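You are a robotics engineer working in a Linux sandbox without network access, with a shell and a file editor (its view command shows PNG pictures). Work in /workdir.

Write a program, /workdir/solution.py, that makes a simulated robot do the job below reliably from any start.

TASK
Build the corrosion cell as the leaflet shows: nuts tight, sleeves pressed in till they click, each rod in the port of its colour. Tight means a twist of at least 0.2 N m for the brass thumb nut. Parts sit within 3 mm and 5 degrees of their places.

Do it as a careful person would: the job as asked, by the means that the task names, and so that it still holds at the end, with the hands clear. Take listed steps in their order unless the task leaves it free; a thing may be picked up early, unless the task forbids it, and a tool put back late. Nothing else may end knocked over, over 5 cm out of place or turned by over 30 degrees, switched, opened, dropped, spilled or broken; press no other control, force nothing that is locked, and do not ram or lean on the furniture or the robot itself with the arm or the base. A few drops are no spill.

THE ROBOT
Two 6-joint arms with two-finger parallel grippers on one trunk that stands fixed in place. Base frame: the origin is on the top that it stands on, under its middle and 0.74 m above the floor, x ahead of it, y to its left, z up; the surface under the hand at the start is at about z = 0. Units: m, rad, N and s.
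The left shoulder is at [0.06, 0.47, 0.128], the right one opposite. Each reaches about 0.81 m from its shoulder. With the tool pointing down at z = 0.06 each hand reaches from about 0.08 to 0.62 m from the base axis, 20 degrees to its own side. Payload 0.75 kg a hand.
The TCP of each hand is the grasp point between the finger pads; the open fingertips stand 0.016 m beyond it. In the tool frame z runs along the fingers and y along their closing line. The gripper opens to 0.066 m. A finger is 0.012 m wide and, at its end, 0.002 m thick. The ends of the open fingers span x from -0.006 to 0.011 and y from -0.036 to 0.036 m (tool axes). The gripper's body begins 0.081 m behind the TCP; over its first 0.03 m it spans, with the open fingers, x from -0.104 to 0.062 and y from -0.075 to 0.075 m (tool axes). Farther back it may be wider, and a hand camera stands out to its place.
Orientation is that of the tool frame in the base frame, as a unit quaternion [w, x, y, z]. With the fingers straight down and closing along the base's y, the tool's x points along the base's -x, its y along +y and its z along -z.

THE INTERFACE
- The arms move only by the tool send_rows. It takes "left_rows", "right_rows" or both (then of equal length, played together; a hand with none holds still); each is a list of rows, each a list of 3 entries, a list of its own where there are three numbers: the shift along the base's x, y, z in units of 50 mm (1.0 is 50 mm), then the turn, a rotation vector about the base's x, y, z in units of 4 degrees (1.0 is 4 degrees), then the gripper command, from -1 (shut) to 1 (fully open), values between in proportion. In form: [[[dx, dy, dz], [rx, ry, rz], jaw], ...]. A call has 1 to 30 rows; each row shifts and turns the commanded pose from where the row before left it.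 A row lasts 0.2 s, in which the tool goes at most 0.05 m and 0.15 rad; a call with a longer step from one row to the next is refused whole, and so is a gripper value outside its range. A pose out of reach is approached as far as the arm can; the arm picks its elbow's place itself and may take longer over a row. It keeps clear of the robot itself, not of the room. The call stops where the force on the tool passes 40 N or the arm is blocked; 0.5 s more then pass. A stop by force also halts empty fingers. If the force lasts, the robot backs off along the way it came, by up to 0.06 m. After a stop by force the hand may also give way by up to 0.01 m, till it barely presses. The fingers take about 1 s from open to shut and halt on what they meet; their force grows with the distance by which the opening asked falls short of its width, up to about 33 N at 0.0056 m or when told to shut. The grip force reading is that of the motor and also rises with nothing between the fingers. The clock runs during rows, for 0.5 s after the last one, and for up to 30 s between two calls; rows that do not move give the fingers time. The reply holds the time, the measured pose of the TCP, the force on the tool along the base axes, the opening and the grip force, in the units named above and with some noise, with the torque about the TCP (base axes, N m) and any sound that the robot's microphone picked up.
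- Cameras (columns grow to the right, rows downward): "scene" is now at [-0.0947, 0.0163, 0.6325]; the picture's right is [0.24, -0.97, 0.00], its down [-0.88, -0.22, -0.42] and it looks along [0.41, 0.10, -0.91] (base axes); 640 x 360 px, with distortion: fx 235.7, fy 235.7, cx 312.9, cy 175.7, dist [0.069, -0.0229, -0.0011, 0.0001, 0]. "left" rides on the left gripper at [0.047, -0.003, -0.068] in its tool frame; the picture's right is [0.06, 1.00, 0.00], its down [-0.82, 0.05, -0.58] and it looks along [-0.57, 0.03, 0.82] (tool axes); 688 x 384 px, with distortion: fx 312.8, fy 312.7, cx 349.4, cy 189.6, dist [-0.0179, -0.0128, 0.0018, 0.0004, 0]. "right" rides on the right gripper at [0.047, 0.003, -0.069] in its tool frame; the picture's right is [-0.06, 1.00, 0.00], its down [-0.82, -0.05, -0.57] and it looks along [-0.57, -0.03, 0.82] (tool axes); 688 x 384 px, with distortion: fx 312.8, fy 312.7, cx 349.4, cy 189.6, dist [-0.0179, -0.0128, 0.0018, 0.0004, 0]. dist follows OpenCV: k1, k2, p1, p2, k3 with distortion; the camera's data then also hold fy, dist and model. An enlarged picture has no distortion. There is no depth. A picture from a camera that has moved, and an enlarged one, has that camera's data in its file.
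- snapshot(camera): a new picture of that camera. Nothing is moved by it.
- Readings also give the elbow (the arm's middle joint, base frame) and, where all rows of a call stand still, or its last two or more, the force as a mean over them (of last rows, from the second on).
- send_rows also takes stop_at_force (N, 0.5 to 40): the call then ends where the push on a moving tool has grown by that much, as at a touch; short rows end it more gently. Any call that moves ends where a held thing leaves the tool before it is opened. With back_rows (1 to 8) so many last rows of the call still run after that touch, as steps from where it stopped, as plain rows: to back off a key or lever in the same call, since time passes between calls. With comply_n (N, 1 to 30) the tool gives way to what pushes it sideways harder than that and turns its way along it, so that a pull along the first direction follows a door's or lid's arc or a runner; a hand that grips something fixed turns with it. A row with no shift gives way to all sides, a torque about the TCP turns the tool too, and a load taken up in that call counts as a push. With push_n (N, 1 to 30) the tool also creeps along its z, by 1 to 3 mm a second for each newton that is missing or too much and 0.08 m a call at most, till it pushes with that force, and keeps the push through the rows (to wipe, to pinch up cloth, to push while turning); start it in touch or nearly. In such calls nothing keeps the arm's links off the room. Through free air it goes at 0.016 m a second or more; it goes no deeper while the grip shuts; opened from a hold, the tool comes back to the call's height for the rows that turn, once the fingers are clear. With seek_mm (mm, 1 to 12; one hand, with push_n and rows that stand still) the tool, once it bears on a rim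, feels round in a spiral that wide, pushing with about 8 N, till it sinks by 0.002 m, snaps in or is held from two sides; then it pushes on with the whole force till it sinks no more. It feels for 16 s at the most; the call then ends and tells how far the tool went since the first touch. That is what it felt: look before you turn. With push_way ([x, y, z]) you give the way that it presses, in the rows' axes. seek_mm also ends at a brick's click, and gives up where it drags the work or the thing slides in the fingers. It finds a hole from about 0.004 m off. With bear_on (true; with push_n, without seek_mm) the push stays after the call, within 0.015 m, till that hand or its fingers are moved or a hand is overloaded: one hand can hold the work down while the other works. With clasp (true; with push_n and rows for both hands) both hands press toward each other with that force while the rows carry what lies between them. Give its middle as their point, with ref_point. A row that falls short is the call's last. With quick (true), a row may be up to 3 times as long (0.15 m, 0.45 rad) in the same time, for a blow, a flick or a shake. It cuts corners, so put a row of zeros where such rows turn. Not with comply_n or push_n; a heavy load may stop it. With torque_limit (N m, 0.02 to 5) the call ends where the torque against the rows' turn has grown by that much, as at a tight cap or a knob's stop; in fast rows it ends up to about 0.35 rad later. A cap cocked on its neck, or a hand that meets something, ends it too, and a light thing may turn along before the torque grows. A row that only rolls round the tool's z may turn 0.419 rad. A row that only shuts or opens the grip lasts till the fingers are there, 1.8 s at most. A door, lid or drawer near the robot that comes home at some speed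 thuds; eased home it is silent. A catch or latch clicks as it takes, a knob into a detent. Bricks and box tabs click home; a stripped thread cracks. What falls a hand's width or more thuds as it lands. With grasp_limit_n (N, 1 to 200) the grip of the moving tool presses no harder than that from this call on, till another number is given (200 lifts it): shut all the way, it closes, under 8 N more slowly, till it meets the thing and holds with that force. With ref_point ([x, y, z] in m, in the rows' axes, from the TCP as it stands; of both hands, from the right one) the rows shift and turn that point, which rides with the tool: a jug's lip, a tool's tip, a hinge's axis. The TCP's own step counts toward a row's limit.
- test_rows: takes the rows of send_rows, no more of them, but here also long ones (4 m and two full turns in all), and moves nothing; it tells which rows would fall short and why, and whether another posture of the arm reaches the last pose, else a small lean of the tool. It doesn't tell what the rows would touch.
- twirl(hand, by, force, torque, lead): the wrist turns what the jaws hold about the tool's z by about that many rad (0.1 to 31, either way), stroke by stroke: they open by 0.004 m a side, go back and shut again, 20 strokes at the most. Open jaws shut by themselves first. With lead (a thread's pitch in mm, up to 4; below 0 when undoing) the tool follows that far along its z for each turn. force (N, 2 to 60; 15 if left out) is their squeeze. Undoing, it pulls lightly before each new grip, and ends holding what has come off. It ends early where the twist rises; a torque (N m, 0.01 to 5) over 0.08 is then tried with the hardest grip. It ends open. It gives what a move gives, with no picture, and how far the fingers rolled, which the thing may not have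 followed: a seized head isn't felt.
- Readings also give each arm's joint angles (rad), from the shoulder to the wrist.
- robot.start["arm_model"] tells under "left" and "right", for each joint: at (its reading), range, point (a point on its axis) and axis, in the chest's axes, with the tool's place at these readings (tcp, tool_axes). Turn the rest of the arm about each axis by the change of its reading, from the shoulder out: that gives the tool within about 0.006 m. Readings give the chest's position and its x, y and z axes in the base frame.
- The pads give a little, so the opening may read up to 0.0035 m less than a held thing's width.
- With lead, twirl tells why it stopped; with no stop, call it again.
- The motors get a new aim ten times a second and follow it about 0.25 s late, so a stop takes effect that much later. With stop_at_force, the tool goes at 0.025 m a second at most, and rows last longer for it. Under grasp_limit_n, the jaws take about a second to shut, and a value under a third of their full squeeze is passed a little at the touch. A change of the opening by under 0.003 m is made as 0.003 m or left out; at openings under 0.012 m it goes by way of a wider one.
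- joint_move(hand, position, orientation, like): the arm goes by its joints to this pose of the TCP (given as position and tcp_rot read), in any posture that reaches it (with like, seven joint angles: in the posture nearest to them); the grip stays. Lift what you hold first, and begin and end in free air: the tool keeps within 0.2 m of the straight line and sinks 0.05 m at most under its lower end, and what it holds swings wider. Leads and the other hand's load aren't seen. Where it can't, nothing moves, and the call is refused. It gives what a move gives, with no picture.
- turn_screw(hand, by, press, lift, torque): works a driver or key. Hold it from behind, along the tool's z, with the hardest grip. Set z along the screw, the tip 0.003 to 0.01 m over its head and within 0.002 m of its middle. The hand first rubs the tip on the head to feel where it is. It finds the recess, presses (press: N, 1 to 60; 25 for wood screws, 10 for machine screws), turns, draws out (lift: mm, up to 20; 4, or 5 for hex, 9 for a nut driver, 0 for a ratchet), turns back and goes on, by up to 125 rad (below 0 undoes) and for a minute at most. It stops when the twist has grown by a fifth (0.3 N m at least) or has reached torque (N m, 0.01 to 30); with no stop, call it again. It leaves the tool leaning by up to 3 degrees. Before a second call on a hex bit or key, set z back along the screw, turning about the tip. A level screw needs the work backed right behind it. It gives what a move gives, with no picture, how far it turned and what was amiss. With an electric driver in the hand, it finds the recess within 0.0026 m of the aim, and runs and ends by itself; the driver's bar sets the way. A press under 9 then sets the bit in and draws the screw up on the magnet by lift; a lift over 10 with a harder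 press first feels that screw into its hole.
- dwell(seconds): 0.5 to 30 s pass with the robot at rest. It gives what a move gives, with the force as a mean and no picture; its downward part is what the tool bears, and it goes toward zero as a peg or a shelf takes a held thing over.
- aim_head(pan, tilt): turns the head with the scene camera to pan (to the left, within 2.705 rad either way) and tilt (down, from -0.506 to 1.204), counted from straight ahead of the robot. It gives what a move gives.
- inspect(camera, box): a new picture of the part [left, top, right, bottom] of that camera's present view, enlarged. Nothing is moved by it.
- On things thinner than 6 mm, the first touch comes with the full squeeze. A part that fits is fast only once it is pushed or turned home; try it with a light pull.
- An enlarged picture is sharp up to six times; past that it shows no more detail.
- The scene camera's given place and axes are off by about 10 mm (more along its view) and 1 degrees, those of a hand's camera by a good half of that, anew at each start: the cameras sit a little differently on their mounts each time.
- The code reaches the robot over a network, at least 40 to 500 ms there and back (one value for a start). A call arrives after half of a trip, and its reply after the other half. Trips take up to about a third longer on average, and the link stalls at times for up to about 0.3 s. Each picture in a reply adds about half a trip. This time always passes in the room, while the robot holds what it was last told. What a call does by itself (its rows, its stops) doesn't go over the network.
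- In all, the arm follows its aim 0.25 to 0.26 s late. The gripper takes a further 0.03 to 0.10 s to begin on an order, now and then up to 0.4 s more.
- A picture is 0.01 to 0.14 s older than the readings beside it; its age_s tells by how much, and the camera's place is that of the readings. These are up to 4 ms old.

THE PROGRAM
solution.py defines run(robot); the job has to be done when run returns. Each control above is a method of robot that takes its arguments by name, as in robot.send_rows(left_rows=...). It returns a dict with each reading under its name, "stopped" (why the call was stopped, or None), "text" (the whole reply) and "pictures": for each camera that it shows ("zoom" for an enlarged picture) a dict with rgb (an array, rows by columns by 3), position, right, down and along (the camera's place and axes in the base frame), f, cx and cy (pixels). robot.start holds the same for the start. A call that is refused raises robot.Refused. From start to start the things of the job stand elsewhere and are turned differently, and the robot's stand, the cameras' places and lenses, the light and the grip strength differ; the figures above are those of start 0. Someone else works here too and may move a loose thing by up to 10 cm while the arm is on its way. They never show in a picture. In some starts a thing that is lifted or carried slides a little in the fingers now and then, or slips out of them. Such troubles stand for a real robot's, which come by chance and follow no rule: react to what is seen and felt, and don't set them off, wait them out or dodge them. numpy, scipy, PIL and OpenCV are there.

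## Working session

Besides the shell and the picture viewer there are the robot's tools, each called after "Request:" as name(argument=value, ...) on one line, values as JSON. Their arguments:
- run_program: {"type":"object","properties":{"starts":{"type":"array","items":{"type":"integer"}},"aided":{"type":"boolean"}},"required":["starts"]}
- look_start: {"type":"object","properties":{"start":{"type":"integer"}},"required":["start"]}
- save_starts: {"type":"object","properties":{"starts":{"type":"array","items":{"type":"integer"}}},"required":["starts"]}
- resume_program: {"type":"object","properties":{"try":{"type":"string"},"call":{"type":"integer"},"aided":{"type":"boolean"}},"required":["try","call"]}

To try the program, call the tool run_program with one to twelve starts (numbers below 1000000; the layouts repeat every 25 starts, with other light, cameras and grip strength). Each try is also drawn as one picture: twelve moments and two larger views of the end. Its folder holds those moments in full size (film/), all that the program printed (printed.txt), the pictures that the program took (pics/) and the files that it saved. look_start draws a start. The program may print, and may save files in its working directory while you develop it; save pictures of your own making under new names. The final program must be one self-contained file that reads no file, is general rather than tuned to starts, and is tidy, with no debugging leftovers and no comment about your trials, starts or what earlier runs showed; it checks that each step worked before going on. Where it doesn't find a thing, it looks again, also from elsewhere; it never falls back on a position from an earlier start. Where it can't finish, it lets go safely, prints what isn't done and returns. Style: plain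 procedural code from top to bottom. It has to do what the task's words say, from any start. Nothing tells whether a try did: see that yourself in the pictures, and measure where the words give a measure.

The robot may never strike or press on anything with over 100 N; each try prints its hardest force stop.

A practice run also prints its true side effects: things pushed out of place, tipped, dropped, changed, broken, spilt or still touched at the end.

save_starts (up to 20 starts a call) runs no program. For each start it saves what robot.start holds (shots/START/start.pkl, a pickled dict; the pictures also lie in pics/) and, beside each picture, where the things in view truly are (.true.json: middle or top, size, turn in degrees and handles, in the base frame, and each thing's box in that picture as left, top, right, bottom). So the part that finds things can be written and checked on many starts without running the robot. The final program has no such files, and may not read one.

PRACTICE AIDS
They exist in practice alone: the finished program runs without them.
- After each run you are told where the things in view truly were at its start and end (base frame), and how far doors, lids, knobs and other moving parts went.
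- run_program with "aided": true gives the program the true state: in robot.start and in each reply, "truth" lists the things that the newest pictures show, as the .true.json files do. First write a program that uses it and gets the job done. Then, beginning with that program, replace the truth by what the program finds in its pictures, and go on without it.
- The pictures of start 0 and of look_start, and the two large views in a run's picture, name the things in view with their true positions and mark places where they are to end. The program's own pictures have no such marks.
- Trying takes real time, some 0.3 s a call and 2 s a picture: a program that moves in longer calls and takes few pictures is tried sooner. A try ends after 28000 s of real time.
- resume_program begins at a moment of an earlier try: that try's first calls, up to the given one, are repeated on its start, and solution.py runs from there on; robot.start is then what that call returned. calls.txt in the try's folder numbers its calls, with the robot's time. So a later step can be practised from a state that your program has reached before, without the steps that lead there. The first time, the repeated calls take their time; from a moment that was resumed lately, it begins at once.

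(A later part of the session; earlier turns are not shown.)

Request:
run_program(starts=[81,82,83,84,85,86,87,88,89,90,91,92], aided=false)

```text
start 81: the program ran to its end; ended at 1706 s after 847 calls; force stops 0; side effects: none; picture: runs/049_start81/film.png
truly, at the start (base frame, m): cell stand middle [0.307, -0.006, 0.06], turned -97.0 degrees; glass jar middle [0.142, 0.143, 0.041], turned -95.0 degrees; orange rim gasket middle [0.362, 0.163, 0.006], turned -81.0 degrees; white cell lid middle [0.27, 0.365, 0.014], turned -132.0 degrees; green specimen rod middle [0.38, -0.273, 0.077], turned -90.0 degrees; purple gas tube middle [0.38, -0.365, 0.068], turned -90.0 degrees; red graphite rod middle [0.38, -0.135, 0.068], turned -90.0 degrees; red graphite rod middle [0.38, -0.319, 0.068], turned -90.0 degrees; blue reference electrode middle [0.38, -0.227, 0.068], turned -90.0 degrees; yellow temperature probe middle [0.38, -0.181, 0.068], turned -90.0 degrees; brass thumb nut middle [0.363, -0.488, 0.008], turned -20.0 degrees; brass thumb nut middle [0.314, -0.423, 0.008], turned -35.0 degrees; brass thumb nut middle [0.266, -0.15, 0.008], turned 106.0 degrees; black port sleeve middle [0.217, -0.134, 0.012], turned -89.0 degrees; black port sleeve middle [0.18, -0.093, 0.012], turned 58.0 degrees; black port sleeve middle [0.143, -0.173, 0.012], turned 13.0 degrees
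truly, at the end (base frame, m): cell stand middle [0.308, -0.007, 0.06], turned -97.0 degrees; glass jar middle [0.308, -0.007, 0.05], turned -64.0 degrees; white cell lid middle [0.308, -0.006, 0.108], turned -98.0 degrees; green specimen rod middle [0.308, -0.007, 0.101], turned -106.0 degrees; purple gas tube middle [0.341, -0.011, 0.092], turned -100.0 degrees; red graphite rod middle [0.323, 0.024, 0.092], turned -116.0 degrees; red graphite rod middle [0.314, -0.039, 0.092], turned -102.0 degrees; blue reference electrode middle [0.284, 0.016, 0.092], turned -125.0 degrees; yellow temperature probe middle [0.279, -0.022, 0.092], turned -156.0 degrees; brass thumb nut middle [0.264, -0.055, 0.111], turned -47.0 degrees; brass thumb nut middle [0.278, 0.051, 0.111], turned 15.0 degrees; brass thumb nut middle [0.372, -0.015, 0.111], turned 82.0 degrees; black port sleeve middle [0.341, -0.011, 0.107], turned -165.0 degrees; black port sleeve middle [0.322, 0.023, 0.107], turned 146.0 degrees; black port sleeve middle [0.284, 0.016, 0.107], turned 70.0 degrees; black port sleeve middle [0.314, -0.039, 0.107], turned 123.0 degrees
Trouble: the right hand does not get to its place
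Trouble: the right hand does not get to its place
The cell is built.
calls 847 clock 1706 real 2941

start 82: the program ran to its end; ended at 1656 s after 906 calls; force stops 0; side effects: none; picture: runs/049_start82/film.png
truly, at the start (base frame, m): cell stand middle [0.33, 0.0, 0.06], turned -90.0 degrees; glass jar middle [0.205, 0.16, 0.041], turned -85.0 degrees; orange rim gasket middle [0.424, 0.176, 0.006], turned -84.0 degrees; white cell lid middle [0.336, 0.39, 0.014], turned 139.0 degrees; green specimen rod middle [0.45, -0.31, 0.077], turned -90.0 degrees; purple gas tube middle [0.451, -0.402, 0.068], turned -90.0 degrees; red graphite rod middle [0.449, -0.172, 0.068], turned -90.0 degrees; red graphite rod middle [0.451, -0.356, 0.068], turned -90.0 degrees; blue reference electrode middle [0.45, -0.264, 0.068], turned -90.0 degrees; yellow temperature probe middle [0.45, -0.218, 0.068], turned -90.0 degrees; brass thumb nut middle [0.563, -0.232, 0.008], turned 84.0 degrees; brass thumb nut middle [0.514, -0.326, 0.008], turned -59.0 degrees; brass thumb nut middle [0.247, -0.443, 0.008], turned 116.0 degrees; black port sleeve middle [0.32, -0.131, 0.012], turned -115.0 degrees; black port sleeve middle [0.257, -0.222, 0.012], turned -22.0 degrees; black port sleeve middle [0.389, -0.269, 0.012], turned -109.0 degrees
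truly, at the end (base frame, m): cell stand middle [0.33, 0.0, 0.06], turned -90.0 degrees; glass jar middle [0.33, 0.0, 0.05], turned -35.0 degrees; white cell lid middle [0.33, 0.0, 0.108], turned -90.0 degrees; green specimen rod middle [0.329, 0.0, 0.101], turned -120.0 degrees; purple gas tube middle [0.362, 0.0, 0.092], turned -89.0 degrees; red graphite rod middle [0.339, 0.031, 0.092], turned -109.0 degrees; red graphite rod middle [0.34, -0.031, 0.092], turned -94.0 degrees; blue reference electrode middle [0.303, 0.019, 0.092], turned -119.0 degrees; yellow temperature probe middle [0.303, -0.019, 0.092], turned -154.0 degrees; brass thumb nut middle [0.395, 0.0, 0.111], turned 12.0 degrees; brass thumb nut middle [0.292, 0.053, 0.111], turned 110.0 degrees; brass thumb nut middle [0.293, -0.053, 0.111], turned 57.0 degrees; black port sleeve middle [0.303, -0.019, 0.107], turned -124.0 degrees; black port sleeve middle [0.303, 0.019, 0.107], turned -127.0 degrees; black port sleeve middle [0.363, 0.0, 0.107], turned -95.0 degrees; black port sleeve middle [0.34, 0.032, 0.107], turned 96.0 degrees
The cell is built.
calls 906 clock 1656 real 2949

start 83: the program ran to its end; ended at 1559 s after 856 calls; force stops 0; side effects: none; picture: runs/049_start83/film.png
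truly, at the start (base frame, m): cell stand middle [0.279, 0.002, 0.06], turned -5.0 degrees; glass jar middle [0.284, 0.18, 0.041], turned -65.0 degrees; orange rim gasket middle [0.432, 0.207, 0.006], turned -86.0 degrees; white cell lid middle [0.326, 0.382, 0.014], turned 174.0 degrees; green specimen rod middle [0.394, -0.308, 0.077], turned -93.0 degrees; purple gas tube middle [0.388, -0.4, 0.068], turned -93.0 degrees; red graphite rod middle [0.401, -0.171, 0.068], turned -93.0 degrees; red graphite rod middle [0.391, -0.354, 0.068], turned -93.0 degrees; blue reference electrode middle [0.396, -0.262, 0.068], turned -93.0 degrees; yellow temperature probe middle [0.399, -0.216, 0.068], turned -93.0 degrees; brass thumb nut middle [0.358, -0.504, 0.008], turned -88.0 degrees; brass thumb nut middle [0.281, -0.306, 0.008], turned 49.0 degrees; brass thumb nut middle [0.293, -0.167, 0.008], turned -159.0 degrees; black port sleeve middle [0.251, -0.375, 0.012], turned -37.0 degrees; black port sleeve middle [0.467, -0.324, 0.012], turned 2.0 degrees; black port sleeve middle [0.405, 0.023, 0.012], turned 118.0 degrees
truly, at the end (base frame, m): cell stand middle [0.278, 0.001, 0.06], turned -5.0 degrees; glass jar middle [0.278, 0.0, 0.05], turned -122.0 degrees; white cell lid middle [0.278, 0.001, 0.108], turned -5.0 degrees; green specimen rod middle [0.278, 0.001, 0.101], turned -108.0 degrees; purple gas tube middle [0.281, 0.034, 0.092], turned -38.0 degrees; red graphite rod middle [0.248, 0.014, 0.092], turned -173.0 degrees; red graphite rod middle [0.31, 0.008, 0.092], turned 3.0 degrees; blue reference electrode middle [0.257, -0.024, 0.093], turned -82.0 degrees; yellow temperature probe middle [0.295, -0.028, 0.092], turned -83.0 degrees;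 brass thumb nut middle [0.328, -0.041, 0.112], turned -60.0 degrees; brass thumb nut middle [0.222, -0.031, 0.112], turned 117.0 degrees; brass thumb nut middle [0.284, 0.066, 0.111], turned 112.0 degrees; black port sleeve middle [0.256, -0.024, 0.107], turned -12.0 degrees; black port sleeve middle [0.278, 0.001, 0.125], turned -56.0 degrees; black port sleeve middle [0.281, 0.034, 0.107], turned -125.0 degrees; black port sleeve middle [0.31, 0.008, 0.107], turned 33.0 degrees
The cell is built.
calls 856 clock 1559 real 2703

start 84: the program ran to its end; ended at 1489 s after 819 calls; force stops 0; side effects: none; picture: runs/049_start84/film.png
truly, at the start (base frame, m): cell stand middle [0.186, 0.011, 0.06], turned 96.0 degrees; glass jar middle [0.207, 0.177, 0.041], turned -103.0 degrees; orange rim gasket middle [0.354, 0.181, 0.006], turned -102.0 degrees; white cell lid middle [0.305, 0.372, 0.014], turned -60.0 degrees; green specimen rod middle [0.361, -0.3, 0.077], turned -89.0 degrees; purple gas tube middle [0.362, -0.392, 0.068], turned -89.0 degrees; red graphite rod middle [0.359, -0.162, 0.068], turned -89.0 degrees; red graphite rod middle [0.362, -0.346, 0.068], turned -89.0 degrees; blue reference electrode middle [0.36, -0.254, 0.068], turned -89.0 degrees; yellow temperature probe middle [0.36, -0.208, 0.068], turned -89.0 degrees; brass thumb nut middle [0.324, 0.062, 0.008], turned -56.0 degrees; brass thumb nut middle [0.295, -0.486, 0.008], turned 164.0 degrees; brass thumb nut middle [0.424, -0.265, 0.008], turned -3.0 degrees; black port sleeve middle [0.393, -0.027, 0.012], turned -151.0 degrees; black port sleeve middle [0.344, -0.024, 0.012], turned 65.0 degrees; black port sleeve middle [0.475, -0.383, 0.012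], turned -136.0 degrees
truly, at the end (base frame, m): cell stand middle [0.186, 0.009, 0.06], turned 94.0 degrees; glass jar middle [0.185, 0.01, 0.05], turned 176.0 degrees; white cell lid middle [0.185, 0.009, 0.108], turned 94.0 degrees; green specimen rod middle [0.185, 0.009, 0.101], turned -95.0 degrees; purple gas tube middle [0.152, 0.007, 0.092], turned -70.0 degrees; red graphite rod middle [0.178, -0.023, 0.092], turned -105.0 degrees; red graphite rod middle [0.173, 0.04, 0.092], turned 105.0 degrees; blue reference electrode middle [0.213, -0.008, 0.092], turned 30.0 degrees; yellow temperature probe middle [0.21, 0.031, 0.092], turned -145.0 degrees; brass thumb nut middle [0.219, 0.065, 0.111], turned -169.0 degrees; brass thumb nut middle [0.227, -0.041, 0.111], turned -137.0 degrees; brass thumb nut middle [0.121, 0.004, 0.111], turned 24.0 degrees; black port sleeve middle [0.185, 0.009, 0.125], turned -128.0 degrees; black port sleeve middle [0.173, 0.039, 0.107], turned 115.0 degrees; black port sleeve middle [0.178, -0.023, 0.107], turned -69.0 degrees; black port sleeve middle [0.213, -0.008, 0.107], turned 117.0 degrees
The cell is built.
calls 819 clock 1489 real 2615

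start 85: the program ran to its end; ended at 1597 s after 843 calls; force stops 0; side effects: none; picture: runs/049_start85/film.png
truly, at the start (base frame, m): cell stand middle [0.165, -0.029, 0.06], turned 168.0 degrees; glass jar middle [0.198, 0.162, 0.041], turned -71.0 degrees; orange rim gasket middle [0.359, 0.186, 0.006], turned -109.0 degrees; white cell lid middle [0.255, 0.371, 0.014], turned 97.0 degrees; green specimen rod middle [0.348, -0.269, 0.077], turned -97.0 degrees; purple gas tube middle [0.336, -0.36, 0.068], turned -97.0 degrees; red graphite rod middle [0.365, -0.132, 0.068], turned -97.0 degrees; red graphite rod middle [0.342, -0.315, 0.068], turned -97.0 degrees; blue reference electrode middle [0.354, -0.223, 0.068], turned -97.0 degrees; yellow temperature probe middle [0.359, -0.178, 0.068], turned -97.0 degrees; brass thumb nut middle [0.461, -0.288, 0.008], turned -121.0 degrees; brass thumb nut middle [0.535, -0.268, 0.008], turned 122.0 degrees; brass thumb nut middle [0.259, -0.167, 0.008], turned 108.0 degrees; black port sleeve middle [0.256, -0.421, 0.012], turned 96.0 degrees; black port sleeve middle [0.171, -0.213, 0.012], turned 94.0 degrees; black port sleeve middle [0.325, 0.031, 0.012], turned -135.0 degrees
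truly, at the end (base frame, m): cell stand middle [0.165, -0.032, 0.06], turned 167.0 degrees; glass jar middle [0.166, -0.032, 0.05], turned -23.0 degrees; white cell lid middle [0.165, -0.033, 0.108], turned 167.0 degrees; green specimen rod middle [0.165, -0.032, 0.101], turned -90.0 degrees; purple gas tube middle [0.158, -0.065, 0.092], turned -39.0 degrees; red graphite rod middle [0.132, -0.036, 0.092], turned -144.0 degrees; red graphite rod middle [0.193, -0.049, 0.092], turned -55.0 degrees; blue reference electrode middle [0.19, -0.011, 0.092], turned 50.0 degrees; yellow temperature probe middle [0.152, -0.002, 0.092], turned 153.0 degrees; brass thumb nut middle [0.225, -0.007, 0.111], turned -89.0 degrees; brass thumb nut middle [0.121, 0.016, 0.111], turned 132.0 degrees; brass thumb nut middle [0.151, -0.095, 0.111], turned -73.0 degrees; black port sleeve middle [0.132, -0.036, 0.107], turned 128.0 degrees; black port sleeve middle [0.158, -0.065, 0.107], turned 120.0 degrees; black port sleeve middle [0.19, -0.011, 0.107], turned -158.0 degrees; black port sleeve middle [0.152, -0.002, 0.107], turned -110.0 degrees
The cell is built.
calls 843 clock 1597 real 2888

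start 86: the program ran to its end; ended at 1676 s after 876 calls; force stops 0; side effects: none; picture: runs/049_start86/film.png
truly, at the start (base frame, m): cell stand middle [0.252, -0.006, 0.06], turned -93.0 degrees; glass jar middle [0.172, 0.195, 0.041], turned -63.0 degrees; orange rim gasket middle [0.359, 0.194, 0.006], turned -93.0 degrees; white cell lid middle [0.359, 0.36, 0.014], turned 80.0 degrees; green specimen rod middle [0.393, -0.292, 0.077], turned -87.0 degrees; purple gas tube middle [0.397, -0.384, 0.068], turned -87.0 degrees; red graphite rod middle [0.386, -0.154, 0.068], turned -87.0 degrees; red graphite rod middle [0.395, -0.338, 0.068], turned -87.0 degrees; blue reference electrode middle [0.391, -0.246, 0.068], turned -87.0 degrees; yellow temperature probe middle [0.388, -0.2, 0.068], turned -87.0 degrees; brass thumb nut middle [0.369, -0.47, 0.008], turned 104.0 degrees; brass thumb nut middle [0.234, -0.201, 0.008], turned -105.0 degrees; brass thumb nut middle [0.125, -0.032, 0.008], turned -28.0 degrees; black port sleeve middle [0.265, -0.141, 0.012], turned 36.0 degrees; black port sleeve middle [0.395, 0.016, 0.012], turned -8.0 degrees; black port sleeve middle [0.393, -0.102, 0.012], turned -71.0 degrees
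truly, at the end (base frame, m): cell stand middle [0.252, -0.007, 0.06], turned -94.0 degrees; glass jar middle [0.252, -0.008, 0.05], turned -32.0 degrees; white cell lid middle [0.252, -0.007, 0.108], turned -95.0 degrees; green specimen rod middle [0.252, -0.007, 0.101], turned -96.0 degrees; purple gas tube middle [0.285, -0.01, 0.092], turned 30.0 degrees; red graphite rod middle [0.264, 0.023, 0.092], turned -102.0 degrees; red graphite rod middle [0.26, -0.039, 0.092], turned 59.0 degrees; blue reference electrode middle [0.227, 0.014, 0.092], turned -131.0 degrees; yellow temperature probe middle [0.224, -0.024, 0.092], turned -150.0 degrees; brass thumb nut middle [0.211, -0.058, 0.111], turned 156.0 degrees; brass thumb nut middle [0.317, -0.012, 0.111], turned -136.0 degrees; brass thumb nut middle [0.218, 0.049, 0.111], turned 6.0 degrees; black port sleeve middle [0.224, -0.024, 0.107], turned 13.0 degrees; black port sleeve middle [0.264, 0.023, 0.107], turned -151.0 degrees; black port sleeve middle [0.285, -0.01, 0.107], turned -133.0 degrees; black port sleeve middle [0.227, 0.014, 0.107], turned -31.0 degrees
Trouble: the lid is not where it was
The cell is built.
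calls 876 clock 1676 real 2935

start 87: the program ran to its end; ended at 1690 s after 906 calls; force stops 0; side effects: none; picture: runs/049_start87/film.png
truly, at the start (base frame, m): cell stand middle [0.33, -0.05, 0.06], turned -90.0 degrees; glass jar middle [0.213, 0.117, 0.041], turned -96.0 degrees; orange rim gasket middle [0.406, 0.12, 0.006], turned -66.0 degrees; white cell lid middle [0.312, 0.323, 0.014], turned 29.0 degrees; green specimen rod middle [0.411, -0.336, 0.077], turned -88.0 degrees; purple gas tube middle [0.414, -0.428, 0.068], turned -88.0 degrees; red graphite rod middle [0.407, -0.198, 0.068], turned -88.0 degrees; red graphite rod middle [0.413, -0.382, 0.068], turned -88.0 degrees; blue reference electrode middle [0.41, -0.29, 0.068], turned -88.0 degrees; yellow temperature probe middle [0.409, -0.244, 0.068], turned -88.0 degrees; brass thumb nut middle [0.327, -0.422, 0.008], turned -8.0 degrees; brass thumb nut middle [0.479, -0.281, 0.008], turned -179.0 degrees; brass thumb nut middle [0.441, -0.076, 0.008], turned -104.0 degrees; black port sleeve middle [0.209, -0.465, 0.012], turned 168.0 degrees; black port sleeve middle [0.202, -0.012, 0.012], turned 102.0 degrees; black port sleeve middle [0.097, -0.225, 0.012], turned -125.0 degrees
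truly, at the end (base frame, m): cell stand middle [0.329, -0.053, 0.06], turned -92.0 degrees; glass jar middle [0.329, -0.054, 0.05], turned -51.0 degrees; white cell lid middle [0.33, -0.054, 0.108], turned -92.0 degrees; green specimen rod middle [0.33, -0.053, 0.101], turned -115.0 degrees; purple gas tube middle [0.363, -0.054, 0.092], turned -90.0 degrees; red graphite rod middle [0.341, -0.022, 0.092], turned -110.0 degrees; red graphite rod middle [0.339, -0.085, 0.092], turned 69.0 degrees; blue reference electrode middle [0.304, -0.033, 0.092], turned -130.0 degrees; yellow temperature probe middle [0.303, -0.072, 0.092], turned -150.0 degrees; brass thumb nut middle [0.394, -0.055, 0.111], turned 101.0 degrees; brass thumb nut middle [0.294, 0.001, 0.111], turned -167.0 degrees; brass thumb nut middle [0.291, -0.105, 0.111], turned -31.0 degrees; black port sleeve middle [0.341, -0.022, 0.107], turned -94.0 degrees; black port sleeve middle [0.363, -0.054, 0.107], turned 180.0 degrees; black port sleeve middle [0.33, -0.054, 0.125], turned -147.0 degrees; black port sleeve middle [0.339, -0.085, 0.107], turned 146.0 degrees
The cell is built.
calls 906 clock 1690 real 2943

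start 88: the program ran to its end; ended at 1691 s after 842 calls; force stops 0; side effects: none; picture: runs/049_start88/film.png
truly, at the start (base frame, m): cell stand middle [0.33, 0.0, 0.06], turned -90.0 degrees; glass jar middle [0.15, 0.142, 0.041], turned -61.0 degrees; orange rim gasket middle [0.391, 0.158, 0.006], turned -80.0 degrees; white cell lid middle [0.369, 0.351, 0.014], turned -45.0 degrees; green specimen rod middle [0.413, -0.28, 0.077], turned -82.0 degrees; purple gas tube middle [0.426, -0.371, 0.068], turned -82.0 degrees; red graphite rod middle [0.393, -0.143, 0.068], turned -82.0 degrees; red graphite rod middle [0.419, -0.325, 0.068], turned -82.0 degrees; blue reference electrode middle [0.406, -0.234, 0.068], turned -82.0 degrees; yellow temperature probe middle [0.4, -0.189, 0.068], turned -82.0 degrees; brass thumb nut middle [0.453, 0.028, 0.008], turned -74.0 degrees; brass thumb nut middle [0.568, -0.234, 0.008], turned -37.0 degrees; brass thumb nut middle [0.305, -0.174, 0.008], turned 173.0 degrees; black port sleeve middle [0.155, -0.004, 0.012], turned 126.0 degrees; black port sleeve middle [0.276, -0.385, 0.012], turned 156.0 degrees; black port sleeve middle [0.276, -0.29, 0.012], turned 116.0 degrees
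truly, at the end (base frame, m): cell stand middle [0.33, -0.001, 0.06], turned -90.0 degrees; glass jar middle [0.33, 0.0, 0.05], turned -7.0 degrees; white cell lid middle [0.33, -0.001, 0.108], turned -90.0 degrees; green specimen rod middle [0.331, -0.001, 0.101], turned -113.0 degrees; purple gas tube middle [0.364, -0.001, 0.092], turned -78.0 degrees; red graphite rod middle [0.341, -0.033, 0.092], turned -89.0 degrees; red graphite rod middle [0.341, 0.031, 0.092], turned 57.0 degrees; blue reference electrode middle [0.304, 0.019, 0.092], turned -98.0 degrees; yellow temperature probe middle [0.304, -0.02, 0.092], turned -154.0 degrees; brass thumb nut middle [0.293, 0.053, 0.111], turned -59.0 degrees; brass thumb nut middle [0.395, -0.001, 0.111], turned -97.0 degrees; brass thumb nut middle [0.293, -0.054, 0.111], turned 63.0 degrees; black port sleeve middle [0.341, 0.03, 0.107], turned 110.0 degrees; black port sleeve middle [0.304, -0.02, 0.107], turned -161.0 degrees; black port sleeve middle [0.34, -0.033, 0.107], turned 154.0 degrees; black port sleeve middle [0.363, -0.001, 0.107], turned 176.0 degrees
The cell is built.
calls 842 clock 1691 real 2880

start 89: the program ran to its end; ended at 1138 s after 639 calls; force stops 0; side effects: none; picture: runs/049_start89/film.png
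truly, at the start (base frame, m): cell stand middle [0.386, -0.057, 0.06], turned -3.0 degrees; glass jar middle [0.304, 0.111, 0.041], turned -88.0 degrees; orange rim gasket middle [0.203, -0.014, 0.006], turned 89.0 degrees; white cell lid middle [0.199, 0.282, 0.014], turned -65.0 degrees; green specimen rod middle [0.428, -0.34, 0.077], turned -91.0 degrees; purple gas tube middle [0.427, -0.432, 0.068], turned -91.0 degrees; red graphite rod middle [0.429, -0.202, 0.068], turned -91.0 degrees; red graphite rod middle [0.427, -0.386, 0.068], turned -91.0 degrees; blue reference electrode middle [0.428, -0.294, 0.068], turned -91.0 degrees; yellow temperature probe middle [0.429, -0.248, 0.068], turned -91.0 degrees; brass thumb nut middle [0.545, -0.396, 0.008], turned -123.0 degrees; brass thumb nut middle [0.321, -0.262, 0.008], turned 116.0 degrees; brass thumb nut middle [0.33, -0.469, 0.008], turned 35.0 degrees; black port sleeve middle [0.137, -0.37, 0.012], turned -110.0 degrees; black port sleeve middle [0.55, -0.311, 0.012], turned 63.0 degrees; black port sleeve middle [0.432, -0.517, 0.012], turned 101.0 degrees
truly, at the end (base frame, m): cell stand middle [0.386, -0.057, 0.06], turned -3.0 degrees; glass jar middle [0.386, -0.057, 0.05], turned -167.0 degrees; white cell lid middle [0.386, -0.057, 0.108], turned -4.0 degrees; green specimen rod middle [0.428, -0.34, 0.077], turned -91.0 degrees; purple gas tube middle [0.427, -0.432, 0.068], turned -91.0 degrees; red graphite rod middle [0.429, -0.202, 0.068], turned -91.0 degrees; red graphite rod middle [0.427, -0.386, 0.068], turned -91.0 degrees; blue reference electrode middle [0.428, -0.294, 0.068], turned -91.0 degrees; yellow temperature probe middle [0.429, -0.248, 0.068], turned -91.0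 degrees; brass thumb nut middle [0.438, -0.097, 0.111], turned -88.0 degrees; brass thumb nut middle [0.39, 0.008, 0.111], turned 84.0 degrees; brass thumb nut middle [0.331, -0.091, 0.111], turned 46.0 degrees; black port sleeve middle [0.137, -0.37, 0.012], turned -110.0 degrees; black port sleeve middle [0.55, -0.311, 0.012], turned 63.0 degrees; black port sleeve middle [0.389, -0.024, 0.107], turned -163.0 degrees; black port sleeve middle [0.1, -0.013, 0.012], turned -124.0 degrees
Trouble: the right hand does not get to its place
Trouble: the right hand does not get to its place
Trouble: the right hand does not get to its place
Trouble: the right hand does not get to its place
Trouble: the right hand does not get to its place
Trouble: the right hand does not get to its place
Trouble: the right hand does not get to its place
Trouble: the right hand does not get to its place
Trouble: the right hand does not get to its place
Trouble: the right hand does not get to its place
Stopped: a step failed 10 times
Not done: sleeve not in place, sleeve not in place, sleeve not in place, sleeve not in place, sleeve not in place, green rod not in place, red rod not in place, red rod not in place, yellow rod not in place, blue rod not in place, purple rod not in place
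calls 639 clock 1138 real 1902

start 90: the program ran to its end; ended at 1192 s after 619 calls; force stops 0; side effects: none; picture: runs/049_start90/film.png
truly, at the start (base frame, m): cell stand middle [0.33, -0.05, 0.06], turned -90.0 degrees; glass jar middle [0.123, -0.102, 0.041], turned 75.0 degrees; orange rim gasket middle [0.343, 0.138, 0.006], turned -153.0 degrees; white cell lid middle [0.386, 0.414, 0.014], turned 152.0 degrees; green specimen rod middle [0.43, -0.323, 0.077], turned -90.0 degrees; purple gas tube middle [0.43, -0.415, 0.068], turned -90.0 degrees; red graphite rod middle [0.43, -0.185, 0.068], turned -90.0 degrees; red graphite rod middle [0.43, -0.369, 0.068], turned -90.0 degrees; blue reference electrode middle [0.43, -0.277, 0.068], turned -90.0 degrees; yellow temperature probe middle [0.43, -0.231, 0.068], turned -90.0 degrees; brass thumb nut middle [0.23, -0.417, 0.008], turned -2.0 degrees; brass thumb nut middle [0.443, -0.098, 0.008], turned 106.0 degrees; brass thumb nut middle [0.287, -0.177, 0.008], turned 54.0 degrees; black port sleeve middle [0.187, 0.051, 0.012], turned -78.0 degrees; black port sleeve middle [0.334, -0.248, 0.012], turned -8.0 degrees; black port sleeve middle [0.238, -0.183, 0.012], turned -142.0 degrees
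truly, at the end (base frame, m): cell stand middle [0.33, -0.05, 0.06], turned -90.0 degrees; glass jar middle [0.358, -0.148, 0.051], turned -65.0 degrees; orange rim gasket middle [0.332, -0.042, 0.032], turned -98.0 degrees; white cell lid middle [0.386, 0.414, 0.014], turned 152.0 degrees; green specimen rod middle [0.43, -0.323, 0.077], turned -90.0 degrees; purple gas tube middle [0.43, -0.415, 0.068], turned -90.0 degrees; red graphite rod middle [0.43, -0.185, 0.068], turned -90.0 degrees; red graphite rod middle [0.43, -0.369, 0.068], turned -90.0 degrees; blue reference electrode middle [0.43, -0.277, 0.068], turned -90.0 degrees; yellow temperature probe middle [0.43, -0.231, 0.068], turned -90.0 degrees; brass thumb nut middle [0.23, -0.417, 0.008], turned -2.0 degrees; brass thumb nut middle [0.443, -0.098, 0.008], turned 106.0 degrees; brass thumb nut middle [0.287, -0.177, 0.008], turned 54.0 degrees; black port sleeve middle [0.187, 0.051, 0.012], turned -78.0 degrees; black port sleeve middle [0.334, -0.248, 0.012], turned -8.0 degrees; black port sleeve middle [0.238, -0.183, 0.012], turned -142.0 degrees
Trouble: the jar was missed
Trouble: the jar was missed
Trouble: the jar was missed
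Trouble: the gasket does not sit in its place
Trouble: not to be found: gasket
Trouble: not to be found: gasket
Trouble: not to be found: gasket
Trouble: not to be found: gasket
Trouble: not to be found: gasket
Trouble: not to be found: gasket
Trouble: not to be found: gasket
Trouble: not to be found: gasket
Trouble: not to be found: gasket
Stopped: a step failed 10 times
Not done: gasket not in place, lid not in place, nut not in place, nut not in place, nut not in place, sleeve not in place, sleeve not in place, sleeve not in place, sleeve not in place, sleeve not in place, sleeve not in place, green rod not in place, red rod not in place, red rod not in place, yellow rod not in place, blue rod not in place, purple rod not in place
calls 619 clock 1192 real 1640

start 91: the program ran to its end; ended at 1478 s after 826 calls; force stops 0; side effects: none; picture: runs/049_start91/film.png
truly, at the start (base frame, m): cell stand middle [0.347, -0.042, 0.06], turned -94.0 degrees; glass jar middle [0.422, 0.265, 0.041], turned -3.0 degrees; orange rim gasket middle [0.344, 0.14, 0.006], turned -92.0 degrees; white cell lid middle [0.114, 0.176, 0.014], turned 172.0 degrees; green specimen rod middle [0.414, -0.341, 0.077], turned -95.0 degrees; purple gas tube middle [0.406, -0.433, 0.068], turned -95.0 degrees; red graphite rod middle [0.427, -0.204, 0.068], turned -95.0 degrees; red graphite rod middle [0.41, -0.387, 0.068], turned -95.0 degrees; blue reference electrode middle [0.418, -0.296, 0.068], turned -95.0 degrees; yellow temperature probe middle [0.423, -0.25, 0.068], turned -95.0 degrees; brass thumb nut middle [0.524, -0.355, 0.008], turned 70.0 degrees; brass thumb nut middle [0.336, -0.195, 0.008], turned -166.0 degrees; brass thumb nut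 middle [0.287, -0.342, 0.008], turned 85.0 degrees; black port sleeve middle [0.206, -0.435, 0.012], turned 27.0 degrees; black port sleeve middle [0.252, -0.271, 0.012], turned -108.0 degrees; black port sleeve middle [0.177, -0.134, 0.012], turned 6.0 degrees
truly, at the end (base frame, m): cell stand middle [0.347, -0.042, 0.06], turned -94.0 degrees; glass jar middle [0.347, -0.041, 0.05], turned -13.0 degrees; orange rim gasket middle [0.348, -0.041, 0.088], turned -166.0 degrees; white cell lid middle [0.348, -0.041, 0.108], turned -94.0 degrees; green specimen rod middle [0.348, -0.041, 0.101], turned -115.0 degrees; purple gas tube middle [0.381, -0.044, 0.092], turned -90.0 degrees; red graphite rod middle [0.36, -0.011, 0.092], turned -107.0 degrees; red graphite rod middle [0.356, -0.073, 0.092], turned 65.0 degrees; blue reference electrode middle [0.323, -0.02, 0.092], turned -120.0 degrees; yellow temperature probe middle [0.32, -0.058, 0.092], turned -145.0 degrees; brass thumb nut middle [0.306, -0.092, 0.111], turned 23.0 degrees; brass thumb nut middle [0.412, -0.047, 0.111], turned 161.0 degrees; brass thumb nut middle [0.314, 0.014, 0.111], turned 59.0 degrees; black port sleeve middle [0.32, -0.059, 0.107], turned 71.0 degrees; black port sleeve middle [0.356, -0.074, 0.107], turned -82.0 degrees; black port sleeve middle [0.381, -0.044, 0.107], turned -73.0 degrees
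The cell is built.
calls 826 clock 1478 real 2797

start 92: the program ran to its end; ended at 1789 s after 871 calls; force stops 0; side effects: none; picture: runs/049_start92/film.png
truly, at the start (base frame, m): cell stand middle [0.173, -0.002, 0.06], turned 74.0 degrees; glass jar middle [0.17, 0.181, 0.041], turned -76.0 degrees; orange rim gasket middle [0.329, 0.195, 0.006], turned -87.0 degrees; white cell lid middle [0.262, 0.371, 0.014], turned 69.0 degrees; green specimen rod middle [0.384, -0.3, 0.077], turned -93.0 degrees; purple gas tube middle [0.379, -0.392, 0.068], turned -93.0 degrees; red graphite rod middle [0.392, -0.162, 0.068], turned -93.0 degrees; red graphite rod middle [0.382, -0.346, 0.068], turned -93.0 degrees; blue reference electrode middle [0.387, -0.254, 0.068], turned -93.0 degrees; yellow temperature probe middle [0.389, -0.208, 0.068], turned -93.0 degrees; brass thumb nut middle [0.3, -0.18, 0.008], turned 155.0 degrees; brass thumb nut middle [0.308, -0.473, 0.008], turned -113.0 degrees; brass thumb nut middle [0.322, -0.321, 0.008], turned -89.0 degrees; black port sleeve middle [0.206, -0.232, 0.012], turned -75.0 degrees; black port sleeve middle [0.355, 0.005, 0.012], turned 11.0 degrees; black port sleeve middle [0.317, -0.084, 0.012], turned -123.0 degrees
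truly, at the end (base frame, m): cell stand middle [0.173, -0.001, 0.06], turned 74.0 degrees; glass jar middle [0.174, -0.002, 0.05], turned -3.0 degrees; orange rim gasket middle [0.174, -0.002, 0.088], turned -173.0 degrees; white cell lid middle [0.173, -0.001, 0.108], turned 74.0 degrees; green specimen rod middle [0.173, -0.001, 0.101], turned -90.0 degrees; purple gas tube middle [0.142, 0.008, 0.092], turned -120.0 degrees; red graphite rod middle [0.155, -0.028, 0.092], turned -100.0 degrees; red graphite rod middle [0.172, 0.032, 0.092], turned 79.0 degrees; blue reference electrode middle [0.193, -0.027, 0.092], turned 0.0 degrees; yellow temperature probe middle [0.204, 0.01, 0.092], turned -10.0 degrees; brass thumb nut middle [0.111, 0.017, 0.111], turned 6.0 degrees; brass thumb nut middle [0.224, 0.04, 0.111], turned -140.0 degrees; brass thumb nut middle [0.194, -0.063, 0.111], turned 166.0 degrees; black port sleeve middle [0.204, 0.01, 0.107], turned -82.0 degrees; black port sleeve middle [0.172, 0.032, 0.107], turned 29.0 degrees; black port sleeve middle [0.193, -0.027, 0.107], turned -34.0 degrees
The cell is built.
calls 871 clock 1789 real 3095
```

```bash
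cd /workdir && cat my/lg.sh; grep -n "TROUBLE\|STEP" runs/049_start90/log.txt | cut -c1-200 | head -30; echo; W=220 my/lg.sh 049_start90 0 260 '.' | grep -v "spot\|placing" | tail -90
```

```text
#!/bin/bash
# lg.sh rundir from to [pattern]  -> compact log lines between two call numbers
awk -F'[][|]' -v a=${2:-0} -v b=${3:-99999} '/^\[/{c=$2} c>=a&&c<=b' /workdir/runs/$(cd /workdir/runs; ls -d $1 2>/dev/null || ls -d $1*)/log.txt | grep -v '  spot\|  placing\|span\|torque grew' | grep -E "${4:-.}" | sed -E 's/ TRUE/ T/g; s/\| tilt/|/g; s/^\[([0-9]+)\|[0-9]+\|[0-9]+\]/\1/; s/ was \([^)]*\)//; s/ +/ /g; s/yaw //g; s/-0\.0 /0 /g; s/ 0\.0 / 0 /g' | cut -c1-${W:-170}
1:[0|0|1] STEP clear_the_view [] 
2:[8|12|12] STEP calibrate_all [] 
103:[74|134|359] STEP install_next ['jar'] 
178:[121|281|756] TROUBLE the jar was missed File "solution.py", line 1585, in pick
179:[123|284|757] STEP install_next ['jar'] 
185:[131|296|770] TROUBLE the jar was missed File "solution.py", line 1585, in pick
186:[133|299|772] STEP install_next ['jar'] 
192:[140|311|782] TROUBLE the jar was missed File "solution.py", line 1585, in pick
193:[142|314|784] STEP install_next ['jar'] 
214:[173|366|863] STEP install_next ['gasket'] 
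234:[204|425|936] TROUBLE the gasket does not sit in its place File "solution.py", line 1992, in check_seated
235:[206|429|939] STEP install_next ['gasket'] 
258:[250|514|1014] TROUBLE not to be found: gasket File "solution.py", line 1859, in find
259:[252|517|1016] STEP install_next ['gasket'] 
282:[296|598|1099] TROUBLE not to be found: gasket File "solution.py", line 1859, in find
283:[298|602|1101] STEP install_next ['gasket'] 
306:[342|682|1180] TROUBLE not to be found: gasket File "solution.py", line 1859, in find
307:[344|686|1183] STEP install_next ['gasket'] 
330:[388|767|1260] TROUBLE not to be found: gasket File "solution.py", line 1859, in find
331:[390|770|1262] STEP install_next ['gasket'] 
354:[434|849|1339] TROUBLE not to be found: gasket File "solution.py", line 1859, in find
355:[436|853|1341] STEP install_next ['gasket'] 
377:[480|933|1408] TROUBLE not to be found: gasket File "solution.py", line 1859, in find
378:[482|937|1410] STEP install_next ['gasket'] 
401:[526|1018|1473] TROUBLE not to be found: gasket File "solution.py", line 1859, in find
402:[528|1022|1475] STEP install_next ['gasket'] 
425:[572|1102|1551] TROUBLE not to be found: gasket File "solution.py", line 1859, in find
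426:[574|1106|1554] STEP install_next ['gasket'] 
449:[618|1187|1636] TROUBLE not to be found: gasket File "solution.py", line 1859, in find
450:[618|1187|1636] STEP clear_the_hands [] 

110 lie sleeve #39 [ 410. -434. 42.] (417.3 -431.6 43.8 | -24.9 -0.3 -179.9) tilt 26 evidence -35 share 0.25 
111 any way [(-34, 0.19, 26, 43), (-47, 0.21, 23, 41), (-48, 0.2, 157, 43), (-49, 0.17, 23, 42), (-50, 0.17, 23, 43)]
111 lie sleeve #40 [ 406. -358. 42.] (414.5 -367.0 44.7 | -17.6 -17.6 -135.0) tilt 26 evidence -34 share 0.19 
112 any way [(-3, 0.69, 90, 42), (-4, 0.6, 90, 42), (-8, 0.62, 90, 42), (-9, 0.62, 90, 42), (-11, 0.6, 90, 43)]
112 lie sleeve #41 [ 440. -292. 42.] (429.1 -271.6 52.4 | 50.5 -27.0 -28.1) tilt 90 evidence -3 share 0.69 
113 any way [(-4, 0.54, 90, 42), (-16, 0.52, 90, 43), (-21, 0.54, 90, 42), (-35, 0.36, 90, 41), (-39, 0.22, 155, 42)]
113 lie sleeve #42 [ 436. -374. 42.] (433.7 -362.3 52.6 | 37.5 -43.3 -49.1) tilt 90 evidence -4 share 0.54 
113 PLAN jar right [70. 0.] 0.6868905854901173 0
115 measure jar #43 (127.7 -112.6 0.3 | 0 0 -0.0) 0.42 
119 closed in (0.9 0.4 0.4 | 0.3 -0.1 -0.3)
120 measure jar #44 (125.6 -113.6 0.1 | 0 0 -0.0) 0.45 
121 closed 0 25.4
121 TROUBLE the jar was missed File "solution.py", line 1585, in pick
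123 STEP install_next ['jar'] 
123 PLAN jar right [100. 0.] 0.6907732617406843 0
125 measure jar #45 (132.3 -120.2 -0.7 | 0 0 -0.0) 0.42 
129 closed in (-0.6 0 0.5 | 0.1 -0.1 -0.1)
130 measure jar #46 (131.8 -122.5 -1.4 | 0 0 -0.0) 0.45 
131 closed 0 25.8
131 TROUBLE the jar was missed File "solution.py", line 1585, in pick
133 STEP install_next ['jar'] 
133 PLAN jar right [40. 0.] 0.6934653915860653 0
135 measure jar #47 (133.4 -121.5 -1.9 | 0 0 -0.0) 0.41 
138 closed in (0.4 0.8 -1.0 | 0 0.2 -0.1)
139 measure jar #48 (133.2 -123.1 -1.4 | -0.1 0 -0.0) 0.44 
140 closed 0 25.6
140 TROUBLE the jar was missed File "solution.py", line 1585, in pick
142 STEP install_next ['jar'] 
142 PLAN jar right [130. 0.] 0.704856271417108 0
144 measure jar #49 (123.9 -116.4 -1.7 | 0 0.1 -0.0) 0.43 
146 closed in (-0.2 -1.1 0.1 | 0 -0.1 -0.1)
147 measure jar #50 (125.1 -118.7 -1.8 | -0.1 0 -0.0) 0.46 
148 closed 0.0035 33.2
150 load jar #51 0.47 [ 0.11 -0.07 -0.58 0.51 -2. -0.07] (122.6 -117.7 35.5 | 1.0 -1.4 -0.0) 
152 load jar #52 0.51 [-0.05 -0.04 5.88 -0. -0.5 0.02] (331.8 -52.9 128.9 | -0.2 0 -115.3) 
153 measure stand #53 (332.6 -53.1 0.1 | 0 0 -0.2) 0.91 
156 load jar #54 0.54 [-0.11 0.34 17.44 4.05 -0.52 0.1 ] (335.9 -53.5 7.6 | -2.2 2.7 -115.6) 
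156 line_up [4.43 0.97] -7.9 [ 0.85 -3.59 -10.1 2.68 6.28 6.86]
158 line_up [0.94 1.04] 4.2 [ 1.3 1.01 0.82 -2.06 -5.57 1.54]
160 line_up [-0.25 -0.59] 2.1 [-0.93 4.42 2.39 0.68 -0.49 -3.43]
162 line_up [ 0.11 -0.99] 5.4 [-1.35 -3.11 3.42 -0.57 -1.29 -4.56]
164 line_up [-0.64 -1.13] 3.6 [-1.09 1.43 2.06 0.83 2.38 -1.12]
166 line_up [ 0.19 -0.21] 5.6 [-1.22 0.09 -2.26 0.94 2.44 -1.46]
167 dipped to -8.7 of -6.4 [-0.5 -2.08 -8.72] [-3.9 -4.4 -6.4]
167 lowered to -2.3 [-0.5 -2.08 -2.32] drift [0. 0. 0.]
172 measure stand #55 (332.6 -52.7 0.2 | 0 -0.1 -0.3) 0.92 
173 measure jar #56 (331.2 -54.8 9.6 | 0 0.1 -115.3) 0.52 
173 seated jar [-1.38 -2.05 0.44]
173 STEP install_next ['gasket'] 
173 PLAN gasket left [320. 0.] 2.0921183048359975 0
176 measure gasket #57 (346.6 134.7 -0.9 | 0 -0.1 0.0) 0.97 
179 closed in (-0.3 0.7 -0.7 | 0.1 0 -0.1)
180 measure gasket #58 (346.2 134.3 -1.2 | 0.1 0 0.0) 0.90 
181 closed 0.0109 33.0
183 load gasket #59 0.80 [-0.13 0.05 0.54 0.25 0.24 -0.08] (347.0 134.5 39.6 | 0.3 0.1 0.2) 
185 load gasket #60 0.75 [ 0.05 0. 0.01 0.04 -0.01 0.03] (328.1 -56.0 137.8 | 0.1 0 49.3) 
186 measure stand #61 (332.1 -53.2 -1.1 | 0.1 -0.1 -0.4) 0.76 
189 load gasket #62 0.71 [ 0.04 -0.02 -0.03 0.01 -0.03 0.02] (331.2 -55.3 96.1 | -0.4 0.6 49.6) 
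189 line_up [0.4 0.22] 6.1 [ 1.05 1.03 4.09 -0.16 -3.92 1.64]
191 line_up [0.97 1.26] 3.6 [ 2.57 3.2 -2.27 0.26 5.17 2.33]
193 line_up [ 0.15 -0.32] 3.2 [-0.16 0.48 5.01 0.38 -6.43 0.16]
194 dipped to -5.6 of -8.0 [-0.71 0.06 -5.61] [-2.4 4.2 -0.8]
195 sink [-0.03 -0.94 -0.58] [ 3.2 -3.7 -0.6] 0.0109
195 lowered to -2.5 [-0.07 -0.99 -2.48] drift [0. 0. 0.]
200 measure stand #63 (332.0 -52.7 0.1 | 0.1 0 -0.1) 0.74 
201 measure gasket #64 (326.9 -52.1 82.9 | 0 0 49.9) 0.13 
203 measure stand #65 (331.9 -53.4 0.2 | 0.1 0 -0.1) 0.82 
204 measure gasket #66 (325.9 -60.1 83.4 | 0 0.0 49.9) 0.09 
204 TROUBLE the gasket does not sit in its place File "solution.py", line 1992, in check_seated
206 STEP install_next ['gasket'] 
217 scene view #67
217 searching ['gasket'] []
219 search view [ 518. -242. 0.] #68
221 search view [ 518. -422. 0.] #69
223 search view [441.88 -53.43 0. ] #70
225 search view [ 381.88 -173.43 0. ] #71
227 search view [ 180. -450. 0.] #72
229 search view [ 360. -450. 0.] #73
231 search view [ 540. -450. 0.] #74
233 search view [ 180. -180. 0.] #75
235 search view [ 360. -180. 0.] #76
237 search view [ 540. -180. 0.] #77
240 search view [180. 150. 0.] #78
242 search view [360. 150. 0.] #79
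244 search view [540. 150. 0.] #80
246 search view [180. 420. 0.] #81
248 search view [360. 420. 0.] #82
250 search view [540. 420. 0.] #83
250 TROUBLE not to be found: gasket File "solution.py", line 1859, in find
252 STEP install_next ['gasket'] 
```

```bash
cd /workdir && grep -n "TROUBLE\|PLAN\|closed in" runs/049_start89/log.txt | cut -c1-220 | tail -60; grep -n -B4 -A1 "TROUBLE" runs/049_start81/log.txt | cut -c1-220
```

```text
78:[74|128|384] PLAN jar right [120.  10.] 1.6007112058446518 0
80:[82|160|406] closed in (-0.4 1.1 -0.9 | tilt -0.0 -0.1 yaw -0.0)
96:[103|192|491] PLAN gasket right [80.  0.] 2.140468456507513 0
98:[108|206|502] closed in (0.6 0.4 0.7 | tilt 0.1 0.1 yaw -0.1)
114:[128|232|546] PLAN lid left [240.  20.] 3.3136060569389736 0
117:[135|255|565] closed in (0.3 0.3 1.1 | tilt -0.1 -0.1 yaw -0.3)
131:[153|282|618] PLAN nut right [30. 10.] 3.0671582200253713 0
135:[159|303|643] closed in (0.7 0.5 -0.2 | tilt 0.1 0.1 yaw -0.3)
156:[184|338|716] PLAN nut right [350.   0.] 2.0121471388389365 0
160:[191|355|745] closed in (0.6 -0.6 0.8 | tilt -0.0 0.1 yaw 0.2)
177:[213|383|789] PLAN nut right [10.  0.] 2.0606997388446895 0
181:[220|400|814] closed in (-0.2 0.6 0.1 | tilt -0.0 0.1 yaw -0.0)
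204:[253|453|891] closed in (0.6 0.3 -0.9 | tilt 0.2 0.0 yaw -0.0)
224:[291|540|995] closed in (0.3 -0.6 0.8 | tilt 0.0 -0.0 yaw 0.1)
244:[327|616|1116] closed in (-0.5 -0.9 -0.3 | tilt 0.0 -0.0 yaw 0.2)
266:[364|700|1275] closed in (-0.4 0.5 0.8 | tilt 0.0 0.0 yaw -0.5)
276:[383|742|1342] closed in (0.6 0.0 -0.9 | tilt -0.0 -0.2 yaw -0.1)
288:[403|778|1393] closed in (0.4 0.3 0.8 | tilt -0.0 -0.0 yaw 0.1)
300:[427|825|1439] closed in (0.3 0.3 1.8 | tilt 0.4 0.0 yaw 0.2)
309:[441|852|1466] closed in (1.0 -0.3 0.3 | tilt 0.2 -0.0 yaw -0.0)
321:[458|878|1510] closed in (0.8 0.4 -0.7 | tilt 0.2 -0.0 yaw -0.1)
331:[469|895|1545] PLAN sleeve right [320.   5.] 2.533634388092792 0
335:[478|912|1563] closed in (-0.2 0.5 -0.7 | tilt 0.0 0.1 yaw -0.0)
363:[510|953|1665] PLAN sleeve right [ 50. -15.] 4.99982898237469 0
372:[519|969|1690] closed in (1.8 -0.9 -8.1 | tilt 0.5 -0.2 yaw -0.1)
373:[519|969|1690] TROUBLE the right hand does not get to its place File "solution.py", line 1560, in close_in
375:[521|972|1695] PLAN sleeve right [ 50. -15.] 5.661019443376028 0
384:[532|987|1712] closed in (-1.8 0.3 -4.9 | tilt -0.0 0.0 yaw -0.5)
385:[532|987|1712] TROUBLE the right hand does not get to its place File "solution.py", line 1560, in close_in
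387:[534|990|1716] PLAN sleeve right [ 50. -15.] 6.35599884386048 0
396:[545|1005|1733] closed in (0.2 0.2 -6.7 | tilt 0.2 0.0 yaw 0.1)
397:[545|1005|1733] TROUBLE the right hand does not get to its place File "solution.py", line 1560, in close_in
399:[547|1008|1738] PLAN sleeve right [ 50. -15.] 7.153270174224869 0
408:[558|1023|1755] closed in (-0.6 -0.6 -7.1 | tilt 0.1 0.0 yaw -0.1)
409:[558|1023|1755] TROUBLE the right hand does not get to its place File "solution.py", line 1560, in close_in
412:[560|1026|1760] PLAN sleeve right [ 50. -15.] 7.755537471310373 0
421:[571|1040|1779] closed in (0.6 0.4 -8.6 | tilt 0.1 0.0 yaw -0.5)
422:[571|1040|1779] TROUBLE the right hand does not get to its place File "solution.py", line 1560, in close_in
425:[573|1043|1785] PLAN sleeve right [ 50. -15.] 8.560058152502926 0
434:[584|1059|1805] closed in (0.8 0.6 -7.1 | tilt 0.2 -0.0 yaw -0.4)
435:[584|1059|1805] TROUBLE the right hand does not get to its place File "solution.py", line 1560, in close_in
437:[586|1062|1814] PLAN sleeve right [ 50. -15.] 9.186702284223397 0
446:[597|1077|1832] closed in (0.3 0.4 -6.0 | tilt 0.3 -0.0 yaw -0.1)
447:[597|1077|1832] TROUBLE the right hand does not get to its place File "solution.py", line 1560, in close_in
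449:[599|1080|1836] PLAN sleeve right [ 50. -15.] 9.90078948304106 0
458:[610|1095|1850] closed in (-1.4 0.1 -4.9 | tilt -0.0 0.0 yaw -0.1)
459:[610|1095|1850] TROUBLE the right hand does not get to its place File "solution.py", line 1560, in close_in
461:[612|1098|1857] PLAN sleeve right [ 50. -15.] 10.62819199459835 0
470:[623|1114|1875] closed in (-1.7 -0.5 -5.2 | tilt -0.1 0.1 yaw -0.2)
471:[623|1114|1875] TROUBLE the right hand does not get to its place File "solution.py", line 1560, in close_in
473:[625|1117|1881] PLAN sleeve right [ 50. -15.] 11.413202483921765 0
482:[636|1132|1898] closed in (-0.8 0.3 -4.5 | tilt -0.1 0.0 yaw -0.0)
483:[636|1132|1898] TROUBLE the right hand does not get to its place File "solution.py", line 1560, in close_in
256-[347|752|1286] STEP snug_down [] 
257-[347|752|1286] UPRIGHT nut right 56.38976616543681 3.0 2.2985279850165092
258-[349|758|1292] measure lid #69 (303.7 0.4 94.0 | tilt 0.3 0.1 yaw -5.7) 0.98 was (303.7 0.4 93.7 | tilt 0.0 0.0 yaw -5.7) 
259-[355|768|1298] closed in (-2.0 -1.3 -4.1 | tilt -0.5 -0.2 yaw 0.3)
260:[355|768|1298] TROUBLE the right hand does not get to its place File "solution.py", line 1560, in close_in
261-[357|772|1300] STEP snug_down [] 
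--
386-[537|1141|1836]    > send_rows F [0.8, 0.0, 4.8] w 0.0349 | right hand out of reach, approached as far as the arm can: row 1 (row 1: the arm would meet the robot's body; short by 0.012 m and 0.017 rad)
387-[538|1142|1836]    > send_rows F [1.0, 0.5, 3.4] w 0.0349 | right hand out of reach, approached as far as the arm can: row 1 (row 1: the arm would meet the robot's body; short by 0.011 m and 0.017 rad)
388-[539|1143|1837]    > send_rows F [0.4, -0.9, 2.8] w 0.0349 | right hand out of reach, approached as far as the arm can: row 1 (row 1: the arm would meet the robot's body; short by 0.011 m and 0.017 rad)
389-[539|1143|1837] closed in (2.3 0.0 -7.9 | tilt -0.0 0.1 yaw 0.1)
390:[539|1143|1837] TROUBLE the right hand does not get to its place File "solution.py", line 1560, in close_in
391-[541|1146|1839] STEP install_next ['sleeve'] 
```

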